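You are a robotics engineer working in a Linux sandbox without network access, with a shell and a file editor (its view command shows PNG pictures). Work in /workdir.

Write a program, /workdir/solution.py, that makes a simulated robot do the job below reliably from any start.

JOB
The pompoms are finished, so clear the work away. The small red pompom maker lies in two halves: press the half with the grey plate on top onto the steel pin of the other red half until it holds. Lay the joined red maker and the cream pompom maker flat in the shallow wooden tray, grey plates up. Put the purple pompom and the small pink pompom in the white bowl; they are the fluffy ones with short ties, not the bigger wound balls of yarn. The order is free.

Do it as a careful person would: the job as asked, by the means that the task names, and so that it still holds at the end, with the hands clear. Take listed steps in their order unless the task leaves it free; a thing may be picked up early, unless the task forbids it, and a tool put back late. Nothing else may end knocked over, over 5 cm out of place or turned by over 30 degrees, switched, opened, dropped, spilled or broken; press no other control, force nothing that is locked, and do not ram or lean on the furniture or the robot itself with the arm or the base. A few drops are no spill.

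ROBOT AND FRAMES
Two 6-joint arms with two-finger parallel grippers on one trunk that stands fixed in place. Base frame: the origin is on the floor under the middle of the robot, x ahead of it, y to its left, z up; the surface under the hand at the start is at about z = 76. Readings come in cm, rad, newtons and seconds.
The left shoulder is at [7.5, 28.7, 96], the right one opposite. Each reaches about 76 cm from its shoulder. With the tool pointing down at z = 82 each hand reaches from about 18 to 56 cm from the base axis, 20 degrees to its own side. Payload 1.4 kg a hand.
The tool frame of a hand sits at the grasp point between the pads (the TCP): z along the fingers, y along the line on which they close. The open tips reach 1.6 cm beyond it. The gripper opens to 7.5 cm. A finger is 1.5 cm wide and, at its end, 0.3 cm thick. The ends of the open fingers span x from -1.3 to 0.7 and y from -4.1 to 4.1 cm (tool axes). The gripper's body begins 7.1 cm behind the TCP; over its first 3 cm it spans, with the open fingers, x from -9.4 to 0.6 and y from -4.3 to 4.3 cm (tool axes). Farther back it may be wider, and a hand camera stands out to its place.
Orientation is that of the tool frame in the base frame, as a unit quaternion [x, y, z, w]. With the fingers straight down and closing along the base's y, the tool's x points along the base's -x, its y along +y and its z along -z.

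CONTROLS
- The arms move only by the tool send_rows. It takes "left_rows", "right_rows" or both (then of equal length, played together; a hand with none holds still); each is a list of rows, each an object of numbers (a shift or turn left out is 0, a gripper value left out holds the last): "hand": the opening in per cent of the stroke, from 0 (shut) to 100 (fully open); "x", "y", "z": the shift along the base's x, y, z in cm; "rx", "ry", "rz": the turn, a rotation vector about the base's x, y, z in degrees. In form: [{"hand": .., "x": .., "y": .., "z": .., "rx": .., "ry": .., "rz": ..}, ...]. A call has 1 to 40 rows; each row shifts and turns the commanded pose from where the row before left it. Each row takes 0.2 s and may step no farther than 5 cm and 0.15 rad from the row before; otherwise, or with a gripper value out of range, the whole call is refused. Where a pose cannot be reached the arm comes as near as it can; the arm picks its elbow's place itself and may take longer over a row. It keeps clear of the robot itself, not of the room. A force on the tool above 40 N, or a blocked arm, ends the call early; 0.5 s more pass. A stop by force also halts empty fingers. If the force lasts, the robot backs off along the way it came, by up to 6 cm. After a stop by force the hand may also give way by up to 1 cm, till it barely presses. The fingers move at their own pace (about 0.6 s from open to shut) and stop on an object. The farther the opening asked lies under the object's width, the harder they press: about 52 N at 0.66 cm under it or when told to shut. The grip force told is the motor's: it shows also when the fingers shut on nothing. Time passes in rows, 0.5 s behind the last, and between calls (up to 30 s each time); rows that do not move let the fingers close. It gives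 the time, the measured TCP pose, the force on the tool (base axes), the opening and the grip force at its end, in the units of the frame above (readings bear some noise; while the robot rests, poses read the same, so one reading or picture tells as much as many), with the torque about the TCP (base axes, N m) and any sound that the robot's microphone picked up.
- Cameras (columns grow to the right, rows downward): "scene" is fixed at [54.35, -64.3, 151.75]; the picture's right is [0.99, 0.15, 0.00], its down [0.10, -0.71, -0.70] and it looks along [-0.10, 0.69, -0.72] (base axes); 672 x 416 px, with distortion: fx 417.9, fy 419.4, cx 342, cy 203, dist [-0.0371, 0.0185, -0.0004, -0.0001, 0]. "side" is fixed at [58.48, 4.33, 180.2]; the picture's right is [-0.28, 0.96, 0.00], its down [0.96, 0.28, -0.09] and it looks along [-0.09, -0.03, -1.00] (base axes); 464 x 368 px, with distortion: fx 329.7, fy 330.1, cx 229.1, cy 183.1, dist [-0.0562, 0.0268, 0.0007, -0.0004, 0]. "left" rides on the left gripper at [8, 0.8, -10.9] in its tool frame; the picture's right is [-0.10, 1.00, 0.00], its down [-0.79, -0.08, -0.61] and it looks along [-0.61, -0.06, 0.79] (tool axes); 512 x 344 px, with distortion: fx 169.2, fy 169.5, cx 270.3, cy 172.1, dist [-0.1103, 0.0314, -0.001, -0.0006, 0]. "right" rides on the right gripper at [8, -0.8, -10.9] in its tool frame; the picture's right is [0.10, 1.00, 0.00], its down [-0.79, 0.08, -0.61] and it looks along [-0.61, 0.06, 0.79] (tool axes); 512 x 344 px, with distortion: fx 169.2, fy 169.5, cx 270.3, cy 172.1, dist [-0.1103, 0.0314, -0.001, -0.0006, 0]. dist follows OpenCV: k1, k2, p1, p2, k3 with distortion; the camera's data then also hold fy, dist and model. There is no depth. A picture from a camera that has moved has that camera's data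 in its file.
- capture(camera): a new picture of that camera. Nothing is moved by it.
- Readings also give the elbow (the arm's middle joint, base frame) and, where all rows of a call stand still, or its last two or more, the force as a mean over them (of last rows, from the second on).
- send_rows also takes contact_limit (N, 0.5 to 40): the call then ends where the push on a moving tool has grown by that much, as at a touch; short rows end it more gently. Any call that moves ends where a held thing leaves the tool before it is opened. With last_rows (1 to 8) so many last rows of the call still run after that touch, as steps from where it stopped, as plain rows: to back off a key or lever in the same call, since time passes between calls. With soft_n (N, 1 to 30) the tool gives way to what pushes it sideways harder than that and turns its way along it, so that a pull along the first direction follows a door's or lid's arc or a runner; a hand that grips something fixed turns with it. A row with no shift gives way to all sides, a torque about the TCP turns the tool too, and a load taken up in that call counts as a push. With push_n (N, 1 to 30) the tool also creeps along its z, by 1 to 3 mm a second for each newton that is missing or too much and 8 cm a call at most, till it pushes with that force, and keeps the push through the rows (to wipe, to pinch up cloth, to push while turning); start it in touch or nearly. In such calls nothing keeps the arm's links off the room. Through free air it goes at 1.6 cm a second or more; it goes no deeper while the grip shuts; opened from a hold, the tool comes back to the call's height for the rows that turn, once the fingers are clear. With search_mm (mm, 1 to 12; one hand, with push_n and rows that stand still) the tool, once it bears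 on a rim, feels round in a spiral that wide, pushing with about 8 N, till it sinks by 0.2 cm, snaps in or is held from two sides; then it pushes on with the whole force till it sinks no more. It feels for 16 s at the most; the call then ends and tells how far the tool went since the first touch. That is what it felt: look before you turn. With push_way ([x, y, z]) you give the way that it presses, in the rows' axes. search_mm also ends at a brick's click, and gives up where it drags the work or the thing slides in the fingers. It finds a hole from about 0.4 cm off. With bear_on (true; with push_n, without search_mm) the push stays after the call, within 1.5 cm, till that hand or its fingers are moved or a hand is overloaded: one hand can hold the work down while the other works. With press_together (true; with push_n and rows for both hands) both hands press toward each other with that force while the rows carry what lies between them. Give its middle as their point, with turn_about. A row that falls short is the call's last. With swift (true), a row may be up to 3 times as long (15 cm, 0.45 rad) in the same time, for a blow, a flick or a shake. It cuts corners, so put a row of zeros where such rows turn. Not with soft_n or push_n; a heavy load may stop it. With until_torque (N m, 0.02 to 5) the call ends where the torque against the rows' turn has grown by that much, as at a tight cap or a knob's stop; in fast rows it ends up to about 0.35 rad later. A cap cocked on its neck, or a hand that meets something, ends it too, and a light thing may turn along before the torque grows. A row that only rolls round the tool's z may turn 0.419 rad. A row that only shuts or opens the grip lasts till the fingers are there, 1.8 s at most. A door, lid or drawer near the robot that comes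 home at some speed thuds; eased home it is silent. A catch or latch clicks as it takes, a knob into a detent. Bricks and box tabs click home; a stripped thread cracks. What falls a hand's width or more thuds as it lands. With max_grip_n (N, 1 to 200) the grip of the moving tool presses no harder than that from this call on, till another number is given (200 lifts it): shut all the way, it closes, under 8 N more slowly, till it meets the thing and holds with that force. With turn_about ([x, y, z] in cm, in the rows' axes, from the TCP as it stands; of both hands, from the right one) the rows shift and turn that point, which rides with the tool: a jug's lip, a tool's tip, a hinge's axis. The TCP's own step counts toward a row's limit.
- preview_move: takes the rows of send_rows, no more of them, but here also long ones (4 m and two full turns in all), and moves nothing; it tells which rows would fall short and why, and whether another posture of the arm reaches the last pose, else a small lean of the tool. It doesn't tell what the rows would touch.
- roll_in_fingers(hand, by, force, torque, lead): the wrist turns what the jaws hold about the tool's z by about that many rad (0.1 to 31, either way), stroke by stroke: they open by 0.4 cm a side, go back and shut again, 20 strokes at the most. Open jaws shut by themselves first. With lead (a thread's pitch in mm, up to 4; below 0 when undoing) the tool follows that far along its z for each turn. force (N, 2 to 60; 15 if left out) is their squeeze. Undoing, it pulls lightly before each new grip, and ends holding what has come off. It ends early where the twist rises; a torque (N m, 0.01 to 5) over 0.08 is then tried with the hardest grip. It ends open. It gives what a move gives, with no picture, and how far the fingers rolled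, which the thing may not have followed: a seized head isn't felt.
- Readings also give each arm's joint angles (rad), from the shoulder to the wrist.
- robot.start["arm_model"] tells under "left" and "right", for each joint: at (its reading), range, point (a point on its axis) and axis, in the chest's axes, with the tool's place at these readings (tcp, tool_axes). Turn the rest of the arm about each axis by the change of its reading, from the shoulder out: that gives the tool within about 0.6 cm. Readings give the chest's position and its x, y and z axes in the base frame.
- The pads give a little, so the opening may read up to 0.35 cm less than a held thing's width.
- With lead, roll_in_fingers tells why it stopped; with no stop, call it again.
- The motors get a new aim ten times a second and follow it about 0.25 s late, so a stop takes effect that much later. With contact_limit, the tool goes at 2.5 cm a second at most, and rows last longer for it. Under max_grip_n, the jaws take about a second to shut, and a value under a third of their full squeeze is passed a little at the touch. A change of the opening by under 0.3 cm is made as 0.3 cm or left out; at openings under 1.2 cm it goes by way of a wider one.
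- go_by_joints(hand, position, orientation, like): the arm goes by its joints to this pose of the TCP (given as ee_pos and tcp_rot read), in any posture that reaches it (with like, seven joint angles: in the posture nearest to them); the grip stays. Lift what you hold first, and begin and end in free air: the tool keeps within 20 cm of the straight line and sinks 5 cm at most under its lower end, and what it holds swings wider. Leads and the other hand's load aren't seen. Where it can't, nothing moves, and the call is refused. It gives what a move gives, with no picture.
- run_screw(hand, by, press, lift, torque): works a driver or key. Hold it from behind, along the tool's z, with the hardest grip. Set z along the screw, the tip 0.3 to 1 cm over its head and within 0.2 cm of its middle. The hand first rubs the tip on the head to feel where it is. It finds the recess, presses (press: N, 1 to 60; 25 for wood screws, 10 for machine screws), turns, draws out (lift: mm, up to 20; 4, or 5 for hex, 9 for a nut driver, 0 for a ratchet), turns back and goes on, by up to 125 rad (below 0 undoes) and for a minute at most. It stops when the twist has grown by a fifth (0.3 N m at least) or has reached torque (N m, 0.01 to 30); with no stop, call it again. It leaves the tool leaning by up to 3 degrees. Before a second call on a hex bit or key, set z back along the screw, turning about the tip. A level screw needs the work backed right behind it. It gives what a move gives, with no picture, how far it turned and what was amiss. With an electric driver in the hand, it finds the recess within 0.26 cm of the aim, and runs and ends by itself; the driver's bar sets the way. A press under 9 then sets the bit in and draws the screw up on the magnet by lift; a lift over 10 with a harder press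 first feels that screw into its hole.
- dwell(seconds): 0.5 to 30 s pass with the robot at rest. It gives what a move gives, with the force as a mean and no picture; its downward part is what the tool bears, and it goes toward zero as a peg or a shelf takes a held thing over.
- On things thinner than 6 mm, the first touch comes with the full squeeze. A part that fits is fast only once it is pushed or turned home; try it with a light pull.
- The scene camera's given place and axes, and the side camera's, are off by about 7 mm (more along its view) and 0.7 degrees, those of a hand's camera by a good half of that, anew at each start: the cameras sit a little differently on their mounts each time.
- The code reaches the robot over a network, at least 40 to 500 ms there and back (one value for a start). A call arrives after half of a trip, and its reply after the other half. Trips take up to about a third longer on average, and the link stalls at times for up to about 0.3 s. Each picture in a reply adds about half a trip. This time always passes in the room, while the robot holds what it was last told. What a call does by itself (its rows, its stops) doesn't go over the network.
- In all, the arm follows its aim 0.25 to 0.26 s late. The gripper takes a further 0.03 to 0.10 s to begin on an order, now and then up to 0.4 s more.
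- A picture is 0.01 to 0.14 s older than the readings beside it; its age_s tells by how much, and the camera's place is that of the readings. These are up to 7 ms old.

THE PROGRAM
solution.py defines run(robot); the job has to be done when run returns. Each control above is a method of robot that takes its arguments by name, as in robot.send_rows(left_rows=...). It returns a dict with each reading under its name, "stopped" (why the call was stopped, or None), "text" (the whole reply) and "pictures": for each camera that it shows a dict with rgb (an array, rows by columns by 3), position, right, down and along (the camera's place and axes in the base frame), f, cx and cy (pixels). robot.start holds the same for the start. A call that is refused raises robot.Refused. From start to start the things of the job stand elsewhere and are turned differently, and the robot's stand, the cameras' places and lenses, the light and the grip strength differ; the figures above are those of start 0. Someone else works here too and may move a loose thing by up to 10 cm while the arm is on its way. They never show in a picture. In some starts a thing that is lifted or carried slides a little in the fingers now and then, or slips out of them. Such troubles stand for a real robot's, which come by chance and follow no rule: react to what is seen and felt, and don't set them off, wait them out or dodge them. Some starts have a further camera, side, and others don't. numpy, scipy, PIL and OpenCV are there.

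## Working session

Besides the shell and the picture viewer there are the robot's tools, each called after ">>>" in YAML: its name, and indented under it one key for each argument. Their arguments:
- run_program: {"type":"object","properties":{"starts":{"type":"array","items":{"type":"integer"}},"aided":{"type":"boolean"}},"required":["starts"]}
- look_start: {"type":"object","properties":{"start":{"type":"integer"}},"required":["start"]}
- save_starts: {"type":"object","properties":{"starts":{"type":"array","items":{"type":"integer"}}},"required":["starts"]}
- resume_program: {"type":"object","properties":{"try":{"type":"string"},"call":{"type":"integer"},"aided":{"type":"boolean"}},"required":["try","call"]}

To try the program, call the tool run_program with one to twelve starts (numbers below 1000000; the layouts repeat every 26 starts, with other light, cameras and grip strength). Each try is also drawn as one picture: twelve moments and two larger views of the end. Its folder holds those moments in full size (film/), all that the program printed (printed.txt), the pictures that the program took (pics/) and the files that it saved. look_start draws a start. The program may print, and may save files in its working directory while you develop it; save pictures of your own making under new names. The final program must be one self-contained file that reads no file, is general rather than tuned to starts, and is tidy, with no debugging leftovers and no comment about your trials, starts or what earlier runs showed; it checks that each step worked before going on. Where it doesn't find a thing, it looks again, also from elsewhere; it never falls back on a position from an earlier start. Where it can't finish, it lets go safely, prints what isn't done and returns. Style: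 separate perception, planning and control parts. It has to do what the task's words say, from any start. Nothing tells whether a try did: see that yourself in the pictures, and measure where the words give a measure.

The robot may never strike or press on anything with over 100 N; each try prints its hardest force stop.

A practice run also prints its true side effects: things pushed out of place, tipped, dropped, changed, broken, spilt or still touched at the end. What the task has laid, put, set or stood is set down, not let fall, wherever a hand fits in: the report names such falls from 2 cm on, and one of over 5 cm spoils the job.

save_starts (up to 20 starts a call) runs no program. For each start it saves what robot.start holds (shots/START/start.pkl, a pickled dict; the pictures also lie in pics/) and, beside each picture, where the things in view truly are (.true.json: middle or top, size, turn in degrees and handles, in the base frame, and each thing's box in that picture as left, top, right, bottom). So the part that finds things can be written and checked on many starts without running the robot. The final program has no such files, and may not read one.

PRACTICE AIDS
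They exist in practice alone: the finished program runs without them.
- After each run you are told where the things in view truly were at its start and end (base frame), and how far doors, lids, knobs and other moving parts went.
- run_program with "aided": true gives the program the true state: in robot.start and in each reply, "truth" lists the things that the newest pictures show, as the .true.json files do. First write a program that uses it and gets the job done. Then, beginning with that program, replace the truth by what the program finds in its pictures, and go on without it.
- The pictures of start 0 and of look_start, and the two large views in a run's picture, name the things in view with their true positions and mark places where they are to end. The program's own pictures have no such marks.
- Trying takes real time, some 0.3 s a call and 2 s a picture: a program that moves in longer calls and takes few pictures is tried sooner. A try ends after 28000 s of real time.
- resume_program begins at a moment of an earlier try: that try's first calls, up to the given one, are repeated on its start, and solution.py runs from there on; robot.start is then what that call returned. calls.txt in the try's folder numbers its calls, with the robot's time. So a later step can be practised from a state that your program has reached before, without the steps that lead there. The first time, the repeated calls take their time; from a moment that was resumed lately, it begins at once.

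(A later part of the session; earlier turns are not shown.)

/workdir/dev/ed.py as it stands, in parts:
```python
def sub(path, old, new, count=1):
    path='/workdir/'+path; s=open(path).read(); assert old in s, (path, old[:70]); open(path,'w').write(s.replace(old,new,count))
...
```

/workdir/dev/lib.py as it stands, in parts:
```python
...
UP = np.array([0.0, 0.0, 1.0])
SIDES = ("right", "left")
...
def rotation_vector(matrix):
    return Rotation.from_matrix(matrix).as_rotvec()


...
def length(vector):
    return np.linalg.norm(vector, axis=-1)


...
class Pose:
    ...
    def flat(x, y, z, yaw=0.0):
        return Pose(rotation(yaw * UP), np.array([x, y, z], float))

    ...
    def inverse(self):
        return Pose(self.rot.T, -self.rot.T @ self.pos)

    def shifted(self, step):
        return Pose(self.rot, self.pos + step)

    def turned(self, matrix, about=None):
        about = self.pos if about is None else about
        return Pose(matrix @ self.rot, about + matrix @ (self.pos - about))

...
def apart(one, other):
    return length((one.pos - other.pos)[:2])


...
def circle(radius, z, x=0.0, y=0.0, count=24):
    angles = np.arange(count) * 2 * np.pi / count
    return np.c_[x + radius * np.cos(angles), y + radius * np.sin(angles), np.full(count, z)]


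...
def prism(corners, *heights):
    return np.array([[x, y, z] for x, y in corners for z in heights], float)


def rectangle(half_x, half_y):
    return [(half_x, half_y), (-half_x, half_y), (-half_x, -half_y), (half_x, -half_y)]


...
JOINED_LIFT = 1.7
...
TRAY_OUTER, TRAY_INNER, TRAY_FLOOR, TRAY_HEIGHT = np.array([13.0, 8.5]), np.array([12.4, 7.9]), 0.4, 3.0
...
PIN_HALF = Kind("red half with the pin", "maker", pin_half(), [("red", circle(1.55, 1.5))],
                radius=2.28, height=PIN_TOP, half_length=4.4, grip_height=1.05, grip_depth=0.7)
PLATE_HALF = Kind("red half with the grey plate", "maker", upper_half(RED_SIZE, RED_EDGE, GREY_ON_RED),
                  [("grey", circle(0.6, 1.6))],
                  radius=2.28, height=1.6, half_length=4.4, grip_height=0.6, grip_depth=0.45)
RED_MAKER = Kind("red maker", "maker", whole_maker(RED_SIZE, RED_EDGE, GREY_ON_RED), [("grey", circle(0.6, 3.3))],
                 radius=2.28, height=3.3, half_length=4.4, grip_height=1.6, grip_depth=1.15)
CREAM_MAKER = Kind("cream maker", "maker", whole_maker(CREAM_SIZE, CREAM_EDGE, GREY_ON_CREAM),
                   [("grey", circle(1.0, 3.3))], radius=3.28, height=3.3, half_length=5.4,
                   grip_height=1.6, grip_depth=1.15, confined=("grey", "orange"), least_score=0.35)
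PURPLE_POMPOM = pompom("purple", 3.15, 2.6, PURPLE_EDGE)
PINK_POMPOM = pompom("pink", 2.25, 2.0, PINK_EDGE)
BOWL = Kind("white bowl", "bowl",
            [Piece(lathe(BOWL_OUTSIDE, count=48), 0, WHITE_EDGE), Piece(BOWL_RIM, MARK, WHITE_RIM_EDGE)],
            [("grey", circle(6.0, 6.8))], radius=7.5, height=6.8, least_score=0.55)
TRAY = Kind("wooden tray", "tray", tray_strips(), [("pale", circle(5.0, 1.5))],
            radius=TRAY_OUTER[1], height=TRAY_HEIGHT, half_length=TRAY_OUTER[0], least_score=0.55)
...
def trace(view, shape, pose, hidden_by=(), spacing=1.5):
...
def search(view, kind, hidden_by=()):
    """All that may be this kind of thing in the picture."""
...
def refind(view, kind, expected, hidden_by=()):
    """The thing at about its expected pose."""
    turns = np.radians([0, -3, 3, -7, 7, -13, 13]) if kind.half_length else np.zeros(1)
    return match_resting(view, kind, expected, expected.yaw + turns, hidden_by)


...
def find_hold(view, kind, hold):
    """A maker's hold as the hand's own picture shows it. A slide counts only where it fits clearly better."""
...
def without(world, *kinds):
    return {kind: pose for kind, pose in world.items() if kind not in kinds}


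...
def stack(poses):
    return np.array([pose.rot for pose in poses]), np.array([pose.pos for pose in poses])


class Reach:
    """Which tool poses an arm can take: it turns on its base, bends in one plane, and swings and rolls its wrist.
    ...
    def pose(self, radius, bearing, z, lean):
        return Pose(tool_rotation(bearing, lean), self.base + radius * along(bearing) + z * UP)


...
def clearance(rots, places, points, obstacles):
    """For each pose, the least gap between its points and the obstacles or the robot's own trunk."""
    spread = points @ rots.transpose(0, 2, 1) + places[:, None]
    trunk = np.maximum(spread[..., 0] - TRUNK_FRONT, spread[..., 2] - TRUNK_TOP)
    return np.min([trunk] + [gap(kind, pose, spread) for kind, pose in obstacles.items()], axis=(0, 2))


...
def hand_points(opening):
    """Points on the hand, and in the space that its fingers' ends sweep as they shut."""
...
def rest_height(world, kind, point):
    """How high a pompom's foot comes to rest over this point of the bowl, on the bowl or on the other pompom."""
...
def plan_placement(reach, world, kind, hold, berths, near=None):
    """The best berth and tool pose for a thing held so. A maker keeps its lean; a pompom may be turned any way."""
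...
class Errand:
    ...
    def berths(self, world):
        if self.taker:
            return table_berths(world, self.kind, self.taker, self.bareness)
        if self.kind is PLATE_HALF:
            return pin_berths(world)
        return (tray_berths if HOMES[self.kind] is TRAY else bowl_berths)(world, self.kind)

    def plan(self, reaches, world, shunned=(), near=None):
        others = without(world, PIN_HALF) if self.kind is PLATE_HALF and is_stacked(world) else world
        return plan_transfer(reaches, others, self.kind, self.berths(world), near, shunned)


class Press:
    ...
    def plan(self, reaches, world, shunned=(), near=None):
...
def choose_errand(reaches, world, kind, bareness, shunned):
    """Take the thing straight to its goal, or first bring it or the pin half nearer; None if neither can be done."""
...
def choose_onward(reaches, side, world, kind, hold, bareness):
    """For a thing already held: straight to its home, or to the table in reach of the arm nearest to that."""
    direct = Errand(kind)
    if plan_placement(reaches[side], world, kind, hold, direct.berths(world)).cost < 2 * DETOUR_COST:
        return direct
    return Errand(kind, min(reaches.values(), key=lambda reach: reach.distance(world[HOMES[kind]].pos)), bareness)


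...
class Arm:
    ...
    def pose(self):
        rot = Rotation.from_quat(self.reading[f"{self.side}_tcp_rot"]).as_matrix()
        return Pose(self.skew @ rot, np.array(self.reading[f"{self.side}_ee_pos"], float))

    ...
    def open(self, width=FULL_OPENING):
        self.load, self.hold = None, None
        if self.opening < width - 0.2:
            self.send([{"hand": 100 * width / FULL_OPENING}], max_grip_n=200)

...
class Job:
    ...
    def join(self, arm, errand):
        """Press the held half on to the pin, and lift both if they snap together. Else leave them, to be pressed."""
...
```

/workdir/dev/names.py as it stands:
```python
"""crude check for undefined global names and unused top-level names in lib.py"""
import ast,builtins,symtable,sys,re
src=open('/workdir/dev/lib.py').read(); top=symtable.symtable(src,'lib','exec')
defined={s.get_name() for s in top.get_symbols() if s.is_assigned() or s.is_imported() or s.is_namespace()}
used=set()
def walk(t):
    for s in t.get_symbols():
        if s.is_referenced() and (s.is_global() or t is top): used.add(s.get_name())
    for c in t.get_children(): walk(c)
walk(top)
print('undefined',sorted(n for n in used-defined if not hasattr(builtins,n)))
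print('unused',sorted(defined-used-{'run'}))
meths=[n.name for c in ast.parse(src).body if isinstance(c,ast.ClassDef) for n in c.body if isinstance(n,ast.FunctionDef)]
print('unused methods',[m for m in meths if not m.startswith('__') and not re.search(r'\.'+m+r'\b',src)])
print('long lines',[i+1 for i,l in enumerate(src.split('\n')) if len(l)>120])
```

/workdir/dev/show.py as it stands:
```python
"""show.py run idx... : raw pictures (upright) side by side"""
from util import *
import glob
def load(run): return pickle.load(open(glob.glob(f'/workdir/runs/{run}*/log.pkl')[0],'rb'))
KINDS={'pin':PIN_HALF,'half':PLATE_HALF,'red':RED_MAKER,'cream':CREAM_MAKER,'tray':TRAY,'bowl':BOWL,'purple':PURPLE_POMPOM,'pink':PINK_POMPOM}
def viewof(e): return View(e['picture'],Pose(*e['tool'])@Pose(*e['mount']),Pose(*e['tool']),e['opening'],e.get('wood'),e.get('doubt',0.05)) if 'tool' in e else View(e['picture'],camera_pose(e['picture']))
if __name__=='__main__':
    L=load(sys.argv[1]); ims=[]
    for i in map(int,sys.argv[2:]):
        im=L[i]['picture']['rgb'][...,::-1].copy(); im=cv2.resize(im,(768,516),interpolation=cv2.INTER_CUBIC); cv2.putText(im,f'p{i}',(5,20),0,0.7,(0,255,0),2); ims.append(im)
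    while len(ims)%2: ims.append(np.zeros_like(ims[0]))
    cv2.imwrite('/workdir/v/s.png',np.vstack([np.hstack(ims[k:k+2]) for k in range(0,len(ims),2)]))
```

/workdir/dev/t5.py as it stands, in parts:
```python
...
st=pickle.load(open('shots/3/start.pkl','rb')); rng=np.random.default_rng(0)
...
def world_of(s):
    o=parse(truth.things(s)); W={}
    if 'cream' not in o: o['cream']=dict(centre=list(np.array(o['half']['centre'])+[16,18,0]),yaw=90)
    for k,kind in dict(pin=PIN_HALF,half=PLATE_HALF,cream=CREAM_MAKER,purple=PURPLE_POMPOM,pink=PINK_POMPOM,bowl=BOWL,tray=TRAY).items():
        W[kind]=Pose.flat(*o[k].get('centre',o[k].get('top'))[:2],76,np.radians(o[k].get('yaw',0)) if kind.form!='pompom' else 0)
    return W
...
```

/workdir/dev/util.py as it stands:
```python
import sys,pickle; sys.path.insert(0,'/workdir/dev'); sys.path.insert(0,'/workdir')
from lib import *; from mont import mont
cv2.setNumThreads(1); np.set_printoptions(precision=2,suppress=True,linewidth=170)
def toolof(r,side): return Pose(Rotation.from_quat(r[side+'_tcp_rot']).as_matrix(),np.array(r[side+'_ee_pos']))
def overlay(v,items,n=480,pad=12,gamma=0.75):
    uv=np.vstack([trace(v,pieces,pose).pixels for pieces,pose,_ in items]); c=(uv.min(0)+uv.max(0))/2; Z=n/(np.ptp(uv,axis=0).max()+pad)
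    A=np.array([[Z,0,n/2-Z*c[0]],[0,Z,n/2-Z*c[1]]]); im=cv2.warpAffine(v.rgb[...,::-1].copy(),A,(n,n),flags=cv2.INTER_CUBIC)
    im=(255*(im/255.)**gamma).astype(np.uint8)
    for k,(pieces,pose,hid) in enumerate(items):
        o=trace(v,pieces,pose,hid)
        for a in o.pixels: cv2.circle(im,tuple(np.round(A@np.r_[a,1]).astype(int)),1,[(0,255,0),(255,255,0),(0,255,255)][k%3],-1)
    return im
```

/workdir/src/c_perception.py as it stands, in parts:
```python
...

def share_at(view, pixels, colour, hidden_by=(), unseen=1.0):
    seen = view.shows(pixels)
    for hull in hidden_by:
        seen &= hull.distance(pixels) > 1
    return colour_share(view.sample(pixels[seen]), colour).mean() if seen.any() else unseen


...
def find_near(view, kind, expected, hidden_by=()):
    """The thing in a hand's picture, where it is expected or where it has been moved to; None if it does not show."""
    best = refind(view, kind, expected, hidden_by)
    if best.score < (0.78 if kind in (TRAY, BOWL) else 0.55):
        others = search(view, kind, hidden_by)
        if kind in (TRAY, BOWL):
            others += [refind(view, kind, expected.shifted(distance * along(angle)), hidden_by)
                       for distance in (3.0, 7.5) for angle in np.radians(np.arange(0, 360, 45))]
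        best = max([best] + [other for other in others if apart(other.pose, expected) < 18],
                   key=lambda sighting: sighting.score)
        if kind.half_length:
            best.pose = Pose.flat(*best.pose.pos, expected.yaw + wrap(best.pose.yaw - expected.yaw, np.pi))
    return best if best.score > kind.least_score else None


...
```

```bash
cd /workdir && python3 dev/show.py 026_start117 26 28 29 30; awk '$1>=162 && $1<=192' runs/026_start117/moves.txt | cut -c1-170
```

```text
162 r approach<close_in pos [62.57  3.73 84.62] lag [0.12 0.05 1.26] [ 0.4 -0.6 -0.5] F [-9.3, -4.3, 2.2] w 7.48 0.0 t 225.0
163 r approach<close_in pos [62.22  3.75 82.34] lag [-0.01  0.13  0.96] [ 0.2 -0.4 -0.5] F [-13.2, -6.4, 1.9] w 7.48 0.1 t 226.1
165 r approach<close_in pos [61.9   3.54 81.31] lag [-0.12  0.22 -0.07] [-0.4  0.3 -0.6] F [-1.5, -1.0, -0.6] w 7.48 0.0 t 228.0
166 r approach<close_in pos [61.83  3.26 81.23] lag [-0.25  0.06 -0.93] [-0.7  1.2 -0.6] F [-1.4, 0.6, -0.9] w 7.48 0.0 t 228.8
167 r approach<close_in pos [61.93  3.36 82.08] lag [-0.27  0.04 -0.92] [-0.6  1.  -0.6] F [8.6, 4.3, -1.6] w 7.48 0.0 t 229.5
169 r approach<close_in pos [62.75  3.96 84.49] lag [0.3  0.42 1.49] [ 0.5 -1.7 -0.4] F [-14.2, -5.7, -0.6] w 7.48 0.1 t 230.5
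170 r approach<close_in pos [62.11  3.61 82.05] lag [0.08 0.35 0.98] [ 0.3 -0.5 -0.4] F [-15.0, -5.7, 1.4] w 7.48 0.1 t 231.5
171 r lower<take pos [62.18  3.59 81.65] lag [0.09 0.33 0.88] [ 0.2 -0.5 -0.3] F [-9.9, -4.2, 1.0] w 7.48 0.2 t 232.2
172 r lower<take pos [62.26  3.64 81.61] lag [0.15 0.37 1.14] [ 0.1 -0.4 -0.3] F [2.5, 1.1, 1.2] w 7.48 0.0 t 233.0
173 r lower<take pos [61.67  3.29 79.51] lag [-0.43  0.04 -0.66] [-0.6  1.  -0.5] F [11.3, 5.5, -3.1] w 7.48 0.5 t 233.8
174 r lower<take pos [62.13  3.54 79.76] lag [-0.17  0.13  0.16] [-0.3  0.4 -0.3] F [2.1, 1.1, -0.8] w 7.48 0.0 t 234.5
175 r lower<take pos [62.13  3.53 79.77] lag [-0.22  0.08  0.47] [-0.3  0.5 -0.3] F [-6.8, -3.5, 0.5] w 7.48 0.1 t 235.3
176 r lower<take pos [62.33  3.61 79.89] lag [-0.07  0.12  0.89] [-0.1  0.1 -0.2] F [1.5, 1.3, -0.3] w 7.48 0.0 t 236.0
177 r lower<take pos [62.43  3.69 79.63] lag [0.08 0.2  0.93] [ 0.2 -0.5 -0.1] F [2.4, 1.7, 0.3] w 7.48 0.0 t 236.8
178 r lower<take pos [62.41  3.69 79.47] lag [0.17 0.24 1.07] [ 0.2 -0.5  0. ] F [0.9, -0.5, -0.1] w 7.48 0.2 t 237.6
179 r lower<take pos [62.38  3.64 79.12] lag [0.23 0.23 1.02] [ 0.3 -0.5 -0. ] F [6.8, 2.9, 2.2] w 7.48 0.1 t 238.4
180 r lower<take pos [62.28  3.8  79.05] lag [0.2  0.4  1.25] [ 0.5 -0.5  0.3] F [-1.3, -0.9, 3.6] w 7.48 0.0 t 239.2
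181 r lower<take pos [62.36  3.73 79.08] lag [0.31 0.43 1.58] [ 0.6 -0.6  0.4] F [6.4, 3.2, 2.7] w 7.48 0.2 t 239.9
182 r lower<take pos [62.26  3.68 78.99] lag [0.28 0.44 1.79] [ 1.  -0.8  0.4] F [-8.4, -4.4, 3.8] w 7.48 0.1 t 240.9
183 r lower<take pos [62.29  3.71 79.01] lag [0.32 0.5  2.06] [ 1.2 -0.9  0.5] F [1.3, 0.8, 3.0] w 7.45 0.1 t 241.7
184 r lower<take pos [62.29  3.7  78.99] lag [0.32 0.49 2.32] [ 1.2 -0.9  0.5] F [0.5, 0.4, 3.5] w 7.45 0.0 t 242.4
185 r lower<take pos [62.29  3.7  78.94] lag [0.32 0.49 2.53] [ 1.3 -1.   0.5] F [-3.8, -1.3, 5.5] w 7.45 0.1 t 243.2
186 r relax<take pos [62.26  3.71 79.18] lag [-0.03  0.01  0.24] [ 0.1  0.2 -0.1] F [-2.5, -0.7, 1.1] w 7.48 0.1 t 244.3
188 r rise<take pos [61.78  3.65 80.9 ] lag [-0.51 -0.05 -1.2 ] [-0.5  1.5 -0.1] F [-11.0, -4.4, -2.0] w 6.19 51.4 t 246.8
189 r rise<take pos [61.95  3.59 81.56] lag [-0.34 -0.11 -1.14] [-0.5  1.2 -0.1] F [12.0, 5.1, -1.8] w 6.19 51.5 t 247.6
191 r travel<carry pos [44.44 15.34 83.66] lag [-0.19 -0.15 -0.6 ] [-0.7  1.1  0.1] F [2.3, 3.2, -1.0] w 6.19 50.8 t 253.0
```

View /workdir/v/s.png

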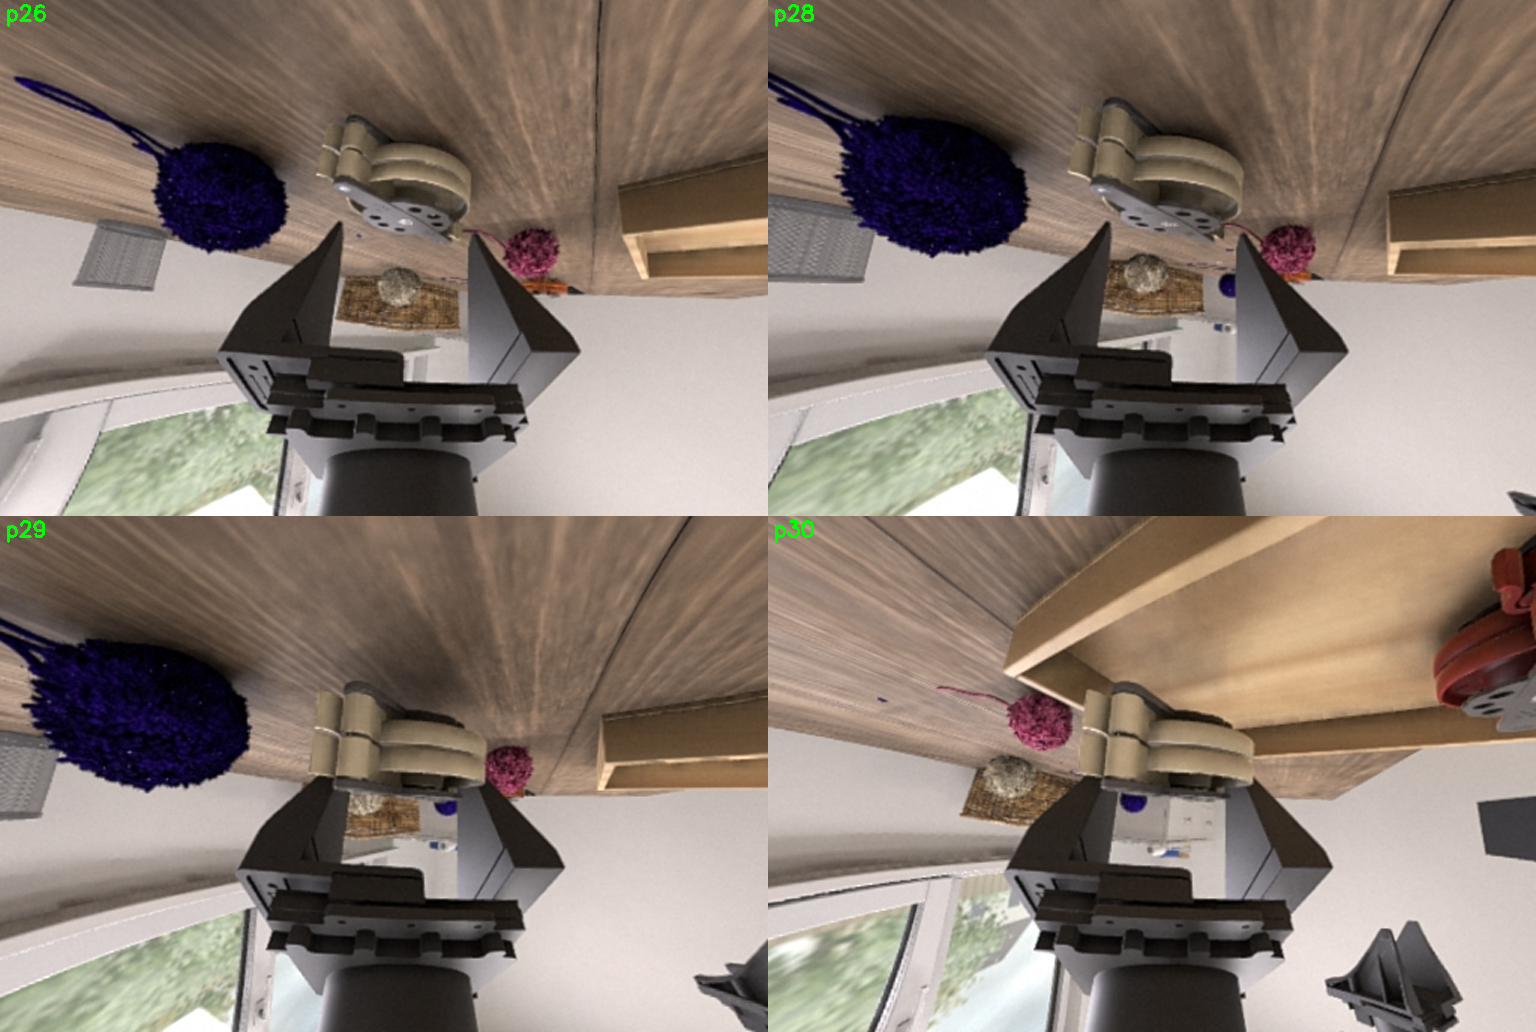

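```bash
cd /workdir/dev && cat > t42.py <<'EOF'
from show import *
run=sys.argv[1]; kind=KINDS[sys.argv[2]]; L=load(run); ims=[]
for i in map(int,sys.argv[3:]):
    e=L[i]; v=viewof(e); exp=Pose(*e['world'][sys.argv[2]])
    if e['load']:
        hold=Pose(*e['hold']); h=find_hold(v,kind,hold); ims.append(overlay(v,[(kind.shape,v.tool@h.inverse(),())],pad=40)); print(i,(v.tool@h.inverse()).pos); continue
    s=refind(v,kind,exp); raw=s.pose.turned(s.turn.T,v.tool.pos)
    print(i,s.score,s.pose.pos,np.degrees(s.pose.yaw),np.degrees(rotation_vector(s.turn)),'cam',v.camera.pos,'tool',v.tool.pos)
    ims.append(overlay(v,[(kind.shape,raw,())],pad=40))
while len(ims)%3: ims.append(np.zeros_like(ims[0]))
cv2.imwrite('/workdir/v/s.png',np.vstack([np.hstack(ims[k:k+3]) for k in range(0,len(ims),3)]))
EOF
python3 t42.py 026_start117 cream 25 26 27 28 29 30
```

```text
25 0.5953584909439087 [61.88  2.99 76.98] -93.17018313261984 [-0.59 -0.69  0.  ] cam [54.54 -9.17 90.69] tool [62.29  1.34 87.77]
26 0.5642663836479187 [62.7   4.18 76.61] -88.14897931475227 [-2.78  1.58  0.  ] cam [53.1  -7.64 85.5 ] tool [61.33  2.46 82.45]
27 0.5402793288230896 [62.38  3.94 76.78] -86.81148924979391 [-0.71 -0.14  0.  ] cam [54.82 -6.99 85.32] tool [62.22  3.75 82.34]
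28 0.5525323748588562 [62.59  4.18 76.98] -82.78818387195574 [-0.09 -1.87  0.  ] cam [54.83 -7.58 85.06] tool [61.93  3.36 82.08]
29 [62.25  4.03 79.33]
30 [43.65 14.4  81.89]
```

View /workdir/v/s.png

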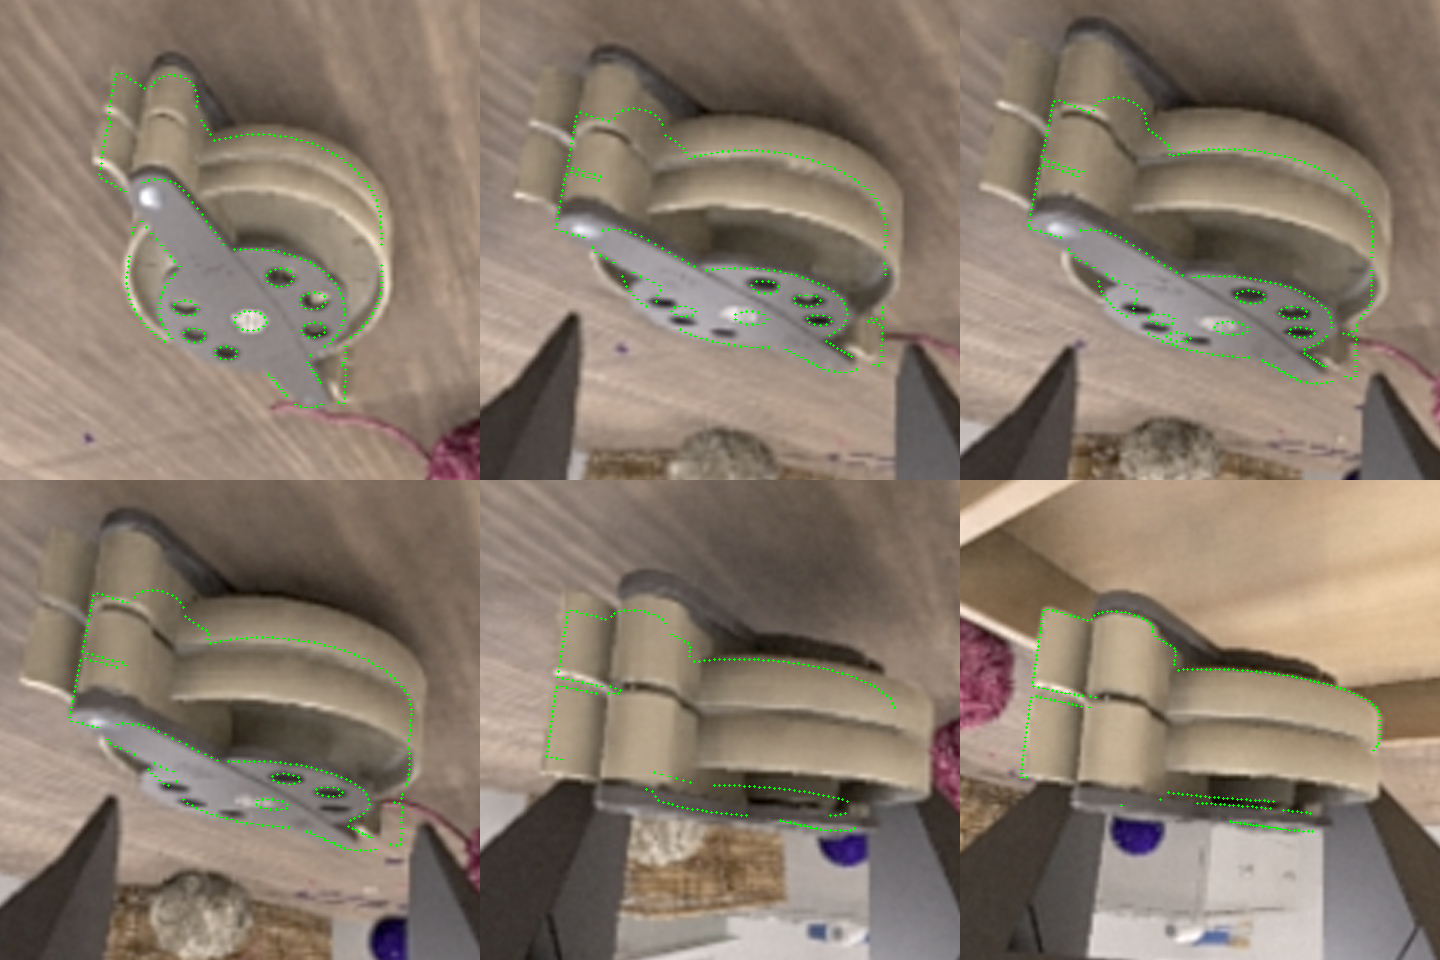

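```bash
cd /workdir/dev && cat > t43.py <<'EOF'
"""makers refound from several heights"""
from show import *
import glob,re
def one(d):
    L=pickle.load(open(d+'/log.pkl','rb')); out=[]
    for l in open(d+'/trace.txt'):
        m=re.search(r'p(\d+) see (half|pin|red|cream) [\d.]+ s',l)
        if not m: continue
        i=int(m[1]); e=L[i]; kind=KINDS[m[2]]
        if 'tool' not in e or m[2] not in e['world'] or e['load']: continue
        v=viewof(e); exp=Pose(*e['world'][m[2]])
        if apart(exp,v.tool)>6: continue
        S=[refind(v,kind,exp.shifted(dz*UP)) for dz in (0,0.6,-0.6,1.2,-1.2)]
        b=max(S,key=lambda s:s.score); lean=np.degrees(np.arccos(-v.tool.rot[2,2]))
        out.append((d[-12:],i,m[2],lean,v.tool.pos[2]-exp.pos[2],[s.score for s in S],b.pose.pos-S[0].pose.pos))
    return out
if __name__=='__main__':
    from multiprocessing import Pool
    R=sum(Pool(2).map(one,sorted(glob.glob('/workdir/runs/02[236]_*'))),[])
    pickle.dump(R,open('/tmp/t43.pkl','wb'))
    from collections import Counter
    print(Counter(r[2] for r in R))
    for r in R:
        if length(r[6])>0.3: print(r[0],r[1],r[2],f'lean {r[3]:.0f} h {r[4]:.1f}',np.array(r[5]),r[6])
EOF
time python3 t43.py
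```

```text
Counter({'cream': 96, 'red': 78, 'half': 75, 'pin': 25})
/022_start39 13 red lean 10 h 14.6 [0.23 0.23 0.21 0.77 0.21] [ 1.41 -0.56 -0.23]
/022_start39 16 cream lean 46 h 12.0 [0.59 0.67 0.32 0.69 0.29] [-0.09 -0.44  0.4 ]
/022_start39 17 cream lean 41 h 5.5 [0.59 0.62 0.54 0.49 0.53] [-0.34 -0.46  0.21]
/023_start40 53 red lean 10 h 15.0 [0.   0.   0.   0.09 0.12] [-1.12 -0.28  0.22]
/023_start42 2 half lean 1 h 10.3 [0.16 0.16 0.15 0.19 0.  ] [-0.2   0.25  0.56]
026_start117 22 red lean 10 h 14.2 [0.59 0.8  0.24 0.8  0.24] [ 0.6  -0.01 -0.43]
026_start117 25 cream lean 41 h 11.8 [0.6  0.7  0.57 0.72 0.31] [-0.05 -0.45  0.39]
026_start117 26 cream lean 41 h 5.5 [0.56 0.67 0.55 0.68 0.51] [-1.16 -1.87  0.94]
026_start117 27 cream lean 41 h 5.7 [0.54 0.68 0.42 0.69 0.43] [-0.87 -1.75  0.63]
026_start117 28 cream lean 41 h 5.3 [0.55 0.57 0.42 0.63 0.4 ] [-1.05 -2.13  0.69]
real	1m9.020s
user	2m2.700s
sys	0m0.581s
```

```bash
cd /workdir/dev && python3 - <<'EOF'
from ed import *
sub('src/c_perception.py','''    best = refind(view, kind, expected, hidden_by)
    if best.score < (0.78 if kind in (TRAY, BOWL) else 0.55):
''','''    lifts = (0.0, 0.6, 1.2, -0.6) if kind.form == "maker" else (0.0,)
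    best = best_of(refind(view, kind, expected.shifted(lift * UP), hidden_by) for lift in lifts)
    if best.score < (0.78 if kind in (TRAY, BOWL) else 0.55):
''')
sub('src/c_perception.py','''        best = max([best] + [other for other in others if apart(other.pose, expected) < 18],
                   key=lambda sighting: sighting.score)
''','''        best = best_of([best] + [other for other in others if apart(other.pose, expected) < 18])
''')
sub('src/c_perception.py','''def share_at(view, pixels''','''def best_of(sightings):
    return max(sightings, key=lambda sighting: sighting.score)


def share_at(view, pixels''')
EOF
cd /workdir && dev/build.sh && python3 dev/names.py && cat > dev/t44.py <<'EOF'
"""gaps between things in the 26 layouts"""
from util import *
from t5 import world_of
from t22 import SH
SH={**SH,TRAY:'tray',BOWL:'bowl'}
def outline(k,p):
    if k is TRAY:
        c=prism(rectangle(*TRAY_OUTER),0.5); return p(np.vstack([np.linspace(a,b,20) for a,b in zip(c,np.roll(c,-1,0))]))
    if k is BOWL or k.form=='pompom': return p(circle(k.radius,0.5,count=36))
    return p(np.vstack([circle(k.radius,0.5,count=24),[[k.half_length,0,0.5],[-k.half_length,0,0.5]]]))
def pair(a,pa,b,pb): return length((outline(a,pa)[:,None]-outline(b,pb)[None])[...,:2]).min()
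if __name__=='__main__':
    G=defaultdict(list)
    for s in range(26):
        W=world_of(s); st=pickle.load(open(f'/workdir/shots/{s}/start.pkl','rb'))
        print(s,np.array(st['chest position']),' '.join(f'{SH[k]}{W[k].pos[:2].round(0)}' for k in (PLATE_HALF,PIN_HALF,TRAY,BOWL)), 'trayyaw %.0f'%np.degrees(W[TRAY].yaw), 'minx %.1f'%outline(TRAY,W[TRAY])[:,0].min())
        for a,b in itertools.combinations(W,2): G[tuple(sorted((SH[a],SH[b])))].append(pair(a,W[a],b,W[b]))
    for k,v in G.items():
        if min(v)<10: print(k,np.sort(v)[:5])
EOF
python3 dev/t44.py
```

```text
undefined []
unused []
unused methods []
long lines []
0 [ 0.    0.01 95.99] half[ 46. -17.] pin[52. -3.] tray[41. 17.] bowl[ 68. -26.] trayyaw 95 minx 31.4
1 [-0.02 -0.   96.  ] half[ 46. -22.] pin[39. -8.] tray[38. 20.] bowl[ 66. -27.] trayyaw -79 minx 27.3
2 [-0.    0.01 96.01] half[ 36. -22.] pin[ 32. -12.] tray[32.  8.] bowl[ 57. -28.] trayyaw -10 minx 17.8
3 [ 0.   -0.01 96.  ] half[ 41. -22.] pin[ 43. -10.] tray[33. 20.] bowl[ 68. -28.] trayyaw -49 minx 17.9
4 [ 0.   -0.   96.02] half[ 41. -12.] pin[47. -2.] tray[32. 37.] bowl[ 60. -22.] trayyaw 116 minx 18.8
5 [-0.02 -0.01 96.  ] half[ 41. -17.] pin[32. -0.] tray[36. 31.] bowl[ 62. -26.] trayyaw -62 minx 22.3
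6 [-0.  0. 96.] half[ 46. -17.] pin[36. -0.] tray[41. 24.] bowl[ 64. -27.] trayyaw 156 minx 26.0
7 [-0.01 -0.02 96.  ] half[ 41. -22.] pin[ 51. -17.] tray[34. 26.] bowl[ 59. -32.] trayyaw -46 minx 18.8
8 [-0.01 -0.   96.  ] half[ 46. -22.] pin[42. -2.] tray[42. 18.] bowl[ 66. -27.] trayyaw -171 minx 27.8
9 [ 0.02  0.01 96.  ] half[ 46. -22.] pin[53.  5.] tray[39. 26.] bowl[ 72. -29.] trayyaw -127 minx 24.8
10 [-0.    0.   96.01] half[ 41. -17.] pin[ 53. -10.] tray[34. 22.] bowl[ 68. -24.] trayyaw 41 minx 18.7
11 [-0.01  0.01 96.  ] half[ 46. -17.] pin[ 38. -10.] tray[41. 35.] bowl[ 66. -24.] trayyaw 75 minx 29.5
12 [ 0.01 -0.   96.01] half[ 46. -22.] pin[ 37. -10.] tray[39. 25.] bowl[ 68. -31.] trayyaw 155 minx 23.6
13 [ 0.03  0.01 95.98] half[ 46. -17.] pin[38. -4.] tray[38. 14.] bowl[ 59. -19.] trayyaw 11 minx 23.4
14 [-0.01  0.02 96.  ] half[ 41. -17.] pin[42. -1.] tray[37. 32.] bowl[ 59. -23.] trayyaw 175 minx 23.1
15 [-0.02  0.   96.01] half[ 41. -17.] pin[42. -8.] tray[33. 29.] bowl[ 59. -25.] trayyaw -83 minx 23.2
16 [-0.   -0.02 96.  ] half[ 41. -17.] pin[36. -7.] tray[35. 28.] bowl[ 56. -29.] trayyaw -80 minx 24.2
17 [-0.    0.02 95.99] half[ 36. -12.] pin[28.  3.] tray[33. 32.] bowl[ 60. -20.] trayyaw -102 minx 22.1
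18 [ 0.    0.   96.01] half[ 46. -17.] pin[36. -2.] tray[39. 27.] bowl[ 70. -22.] trayyaw 42 minx 23.6
19 [-0.01 -0.01 95.98] half[ 41. -17.] pin[35. -7.] tray[33. 26.] bowl[ 66. -26.] trayyaw -102 minx 21.8
20 [-0.   -0.01 96.01] half[ 41. -22.] pin[45. -0.] tray[33. 21.] bowl[ 56. -33.] trayyaw 117 minx 19.4
21 [-0.01 -0.01 96.01] half[ 41. -17.] pin[ 52. -12.] tray[34. 32.] bowl[ 60. -26.] trayyaw 68 minx 21.5
22 [-0.01  0.02 96.01] half[ 36. -22.] pin[ 44. -14.] tray[29. 16.] bowl[ 56. -30.] trayyaw 77 minx 18.1
23 [ 0.    0.01 96.  ] half[ 41. -22.] pin[ 43. -10.] tray[34. 20.] bowl[ 69. -28.] trayyaw -153 minx 18.5
24 [-0.01  0.   96.02] half[ 41. -17.] pin[32. -4.] tray[34. 19.] bowl[ 68. -25.] trayyaw 74 minx 21.7
25 [-0.01  0.01 95.99] half[ 41. -12.] pin[30.  5.] tray[35. 28.] bowl[51. -9.] trayyaw -49 minx 19.9
('half', 'pin') [2.55 3.4  3.48 3.91 4.16]
('cream', 'pin') [4.96 5.47 5.52 5.86 5.95]
('pin', 'purple') [ 6.87  9.1   9.75 11.73 13.64]
('pin', 'pink') [ 3.13  7.24 14.09 15.29 16.24]
('bowl', 'pin') [ 5.44  7.36  9.23  9.85 13.75]
('pin', 'tray') [4.   4.57 6.2  6.93 7.96]
('bowl', 'half') [1.05 3.41 9.12 9.62 9.76]
('cream', 'purple') [4.44 4.44 4.44 4.44 4.44]
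('cream', 'pink') [7.12 7.12 7.12 7.12 7.12]
('bowl', 'cream') [ 3.67  7.41 10.93 11.01 11.64]
('cream', 'tray') [ 5.36  8.58  8.81 11.87 12.86]
('bowl', 'purple') [5.92 6.4  7.05 7.13 7.17]
('pink', 'tray') [0.34 0.5  3.3  4.16 5.16]
```

```bash
cd /workdir && cat > dev/t45.py <<'EOF'
"""planner on made-up layouts"""
from util import *
from t5 import world_of
from t22 import SH
from t44 import pair,outline
def layout(seed):
    r=np.random.default_rng(seed); W0=world_of(0); h0=W0[PLATE_HALF].pos
    while True:
        h=np.array([r.choice([36,41,46.]),r.choice([-22,-17,-12.]),76])
        W={k:p.shifted((h-h0)*[1,1,0]) for k,p in W0.items()}
        W[PIN_HALF]=Pose.flat(h[0]+r.uniform(-12,13),h[1]+r.uniform(3,28),76,r.uniform(-3.14,3.14))
        W[TRAY]=Pose.flat(h[0]+r.uniform(-10,-2),h[1]+r.uniform(28,53),76,r.uniform(-3.14,3.14))
        W[BOWL]=Pose.flat(h[0]+r.uniform(10,28),h[1]+r.uniform(-13,4),76)
        if outline(TRAY,W[TRAY])[:,0].min()<17.5: continue
        inside=lambda k:(np.abs(W[TRAY].inverse()(W[k].pos)[:2])<TRAY_OUTER).all() or k is not BOWL and apart(W[k],W[BOWL])<7.5
        if any(inside(k) for k in W if k is not TRAY): continue
        least=lambda a,b:2.4 if PIN_HALF in (a,b) else 0.3 if PINK_POMPOM in (a,b) else 1.0
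        if all(pair(a,W[a],b,W[b])>least(a,b) for a,b in itertools.combinations(W,2)): return W
def one(s):
    st=pickle.load(open(f'/workdir/shots/{s%26}/start.pkl','rb')); reaches={side:Reach(st,side) for side in SIDES}; W=layout(s); out=[]; worst=0
    head=' '.join(f'{n}{W[k].pos[:2].round(0)}' for n,k in (('half',PLATE_HALF),('pin',PIN_HALF),('tray',TRAY),('bowl',BOWL)))
    lean=lambda x:np.degrees(np.arccos(-x.rot[2,2])); bare=lambda p:1.0
    for kind in [PLATE_HALF,CREAM_MAKER,PURPLE_POMPOM,PINK_POMPOM]:
        for n in range(4):
            e=choose_errand(reaches,W,kind,bare,[])
            if e is None: out.append('NONE '+SH[kind]); worst=999; break
            t=e.plan(reaches,W); p=plan_placement(reaches[t.side],W,e.kind,t.hold,e.berths(W))
            room=clearance(*stack([W[e.kind]@t.hold]),hand_points(7.5),without(W,e.kind))[0]
            out.append(f'{SH[e.kind]}{"~" if e.taker else ""} {t.side[0]}{t.cost:.0f}'+(f' room {room:.1f}' if room<1.2 else '')); W[e.kind]=p.berth; worst=max(worst,t.cost)
            if kind.form=='pompom' and not e.taker: W[kind]=Pose.flat(*p.berth.pos[:2],rest_height(W,kind,p.berth.pos))
            if e.kind is PLATE_HALF and not e.taker:
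                hold=Pose.flat(0,0,JOINED_LIFT)@t.hold; W.pop(PLATE_HALF); W[RED_MAKER]=W.pop(PIN_HALF)
                o=choose_onward(reaches,t.side,W,RED_MAKER,hold,bare); p=plan_placement(reaches[t.side],W,RED_MAKER,hold,o.berths(W)); W[RED_MAKER]=p.berth; worst=max(worst,p.cost)
                if o.taker:
                    e2=choose_errand(reaches,W,RED_MAKER,bare,[]); t=e2.plan(reaches,W); W[RED_MAKER]=t.berth; worst=max(worst,t.cost); out.append(f'red{"~" if e2.taker else ""} {t.side[0]}{t.cost:.0f}')
            if not e.taker: break
        else: out.append('LOOP'); worst=999
    return worst,f'{s:3d} {head} '+' | '.join(out)
if __name__=='__main__':
    from multiprocessing import Pool
    R=Pool(2).map(one,range(int(sys.argv[1]),int(sys.argv[2])),1)
    print(np.sort([r[0] for r in R]).round(0))
    for w,t in R:
        if w>14: print(t)
EOF
time python3 dev/t45.py 0 76
```

```text
[  6.   7.   7.   7.   7.   8.   8.   8.   8.   8.   8.   8.   8.   8.   8.   8.   8.   8.   9.   9.   9.   9.   9.   9.  10.  10.  11.  11.  11.  11.  11.  11.  12.
  12.  12.  12.  12.  12.  12.  12.  13.  13.  13.  13.  13.  13.  14.  14.  15.  16.  16.  16.  17.  19.  20.  20.  24.  24.  61.  67.  71.  74. 999. 999. 999. 999.
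 999. 999. 999. 999. 999. 999. 999. 999. 999. 999.]
  4 half[ 41. -12.] pin[38. -3.] tray[36. 39.] bowl[56. -9.] half r2 | red l0 | cream l3 | purple l15 room 0.9 | pink l10
  5 half[ 46. -12.] pin[54.  4.] tray[36. 26.] bowl[ 57. -24.] pin~ r7 | half r0 | red l0 | cream l6 | NONE purple | pink~ l1 | pink r5
  7 half[ 46. -12.] pin[50.  4.] tray[38. 16.] bowl[ 68. -22.] pin~ l1 | half r0 | cream l6 | NONE purple | pink~ l2 | pink r8
 15 half[ 46. -12.] pin[54. -0.] tray[41. 20.] bowl[ 62. -17.] pin~ r2 | half r0 | red l0 | cream l6 | NONE purple | pink~ l2 | pink r6
 17 half[ 46. -12.] pin[38.  5.] tray[38. 26.] bowl[ 67. -12.] pin~ r0 | half r0 | red l0 | cream l6 | NONE purple | pink~ l1 | pink r8
 20 half[ 46. -17.] pin[50. -7.] tray[37. 12.] bowl[ 71. -30.] pin~ r0 | half r0 | cream l7 | purple r16 | pink~ l2 | pink r13
 21 half[ 46. -12.] pin[39.  8.] tray[38. 37.] bowl[ 60. -22.] pin~ l0 | half r0 | red l0 | cream l6 | NONE purple | pink~ l1 | pink r6
 22 half[ 46. -17.] pin[ 39. -12.] tray[40. 36.] bowl[ 71. -29.] half r0 | red l0 | cream l7 | purple r16 | pink~ l1 | pink r13
 23 half[ 46. -17.] pin[44. -5.] tray[40. 19.] bowl[ 66. -18.] pin~ r0 | half r0 | red l0 | cream r7 | purple r61 room -0.0 | pink~ l3 | pink r9
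 27 half[ 46. -12.] pin[58. -9.] tray[39. 38.] bowl[ 71. -21.] pin~ r3 | half r0 | red l0 | cream l6 | NONE purple | pink~ l2 | pink r9
 28 half[ 46. -12.] pin[42. 11.] tray[37. 40.] bowl[ 59. -16.] half~ r2 | half l0 | cream l6 | NONE purple | pink~ l2 | pink r6
 29 half[ 46. -22.] pin[37. -5.] tray[41. 30.] bowl[ 66. -23.] half r0 | red l0 | cream r6 | purple r24 room 0.5 | pink r10
 30 half[ 46. -17.] pin[40.  2.] tray[39. 23.] bowl[ 67. -17.] pin~ l0 | half r0 | red l0 | cream r7 | purple r71 room -0.1 | pink~ l2 | pink r10
 32 half[ 46. -22.] pin[40. -4.] tray[36. 17.] bowl[ 73. -32.] half r0 | cream r6 | purple r17 | pink r14
 33 half[ 46. -17.] pin[ 40. -13.] tray[39. 11.] bowl[ 70. -30.] half r0 | cream l7 | purple r16 | pink~ l2 | pink r13
 34 half[ 46. -17.] pin[ 57. -12.] tray[41. 27.] bowl[ 69. -30.] pin~ r5 | half r0 | red l0 | cream l7 | purple r14 | pink~ l2 | pink r10
 39 half[ 46. -12.] pin[46. 10.] tray[43. 33.] bowl[ 57. -12.] half~ r12 room 1.0 | half l2 | cream l6 | NONE purple | pink l10
 42 half[ 46. -12.] pin[50. 10.] tray[44. 38.] bowl[ 60. -17.] pin~ l1 | half r1 | red l0 | cream l6 | NONE purple | pink~ l2 | pink r6
 44 half[ 46. -22.] pin[40. -9.] tray[37. 27.] bowl[ 62. -23.] half r0 | red l0 | cream l8 | purple r20 room 0.6 | pink r9
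 48 half[ 46. -22.] pin[ 37. -17.] tray[39. 10.] bowl[ 68. -23.] half r0 | cream r6 | purple r20 room 0.8 | pink r12
 49 half[ 46. -12.] pin[55. -3.] tray[41. 18.] bowl[ 70. -16.] pin~ r2 | half r0 | cream l8 | NONE purple | pink~ l2 | pink r9
 53 half[ 46. -12.] pin[41. -1.] tray[41. 21.] bowl[ 72. -13.] pin~ l0 | half r0 | red l0 | cream l8 | NONE purple | pink~ l2 | pink r20
 55 half[ 46. -12.] pin[56. -4.] tray[40. 35.] bowl[ 73. -24.] pin~ r3 | half r0 | red l0 | cream l6 | NONE purple | pink~ l1 | pink r11
 58 half[ 46. -12.] pin[53. 13.] tray[38. 40.] bowl[ 71. -24.] pin~ l1 | half r0 | red l0 | cream l6 | NONE purple | pink~ l2 | pink r9
 59 half[ 46. -17.] pin[ 55. -11.] tray[37. 15.] bowl[ 74. -28.] pin~ r2 | half r0 | cream r7 | purple r19 | pink~ l2 | pink r13
 64 half[ 46. -22.] pin[44. -5.] tray[36. 30.] bowl[ 65. -22.] pin~ r0 | half r0 | red l0 | cream r6 | purple r67 room -0.3 | pink r10
 66 half[ 46. -17.] pin[41. -8.] tray[40. 13.] bowl[ 73. -19.] half r0 | cream r8 | purple r24 room 0.7 | pink~ l2 | pink r12
 74 half[ 46. -12.] pin[47. 15.] tray[44. 36.] bowl[ 59. -10.] half~ r6 | half l1 | cream l6 | NONE purple | pink l9
 75 half[ 46. -17.] pin[52. -3.] tray[42. 19.] bowl[ 65. -15.] pin~ r1 | half r0 | red l0 | cream r9 | purple r74 room -0.3 | pink~ l2 | pink r9
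real	7m56.268s
user	14m19.908s
sys	0m29.781s
```

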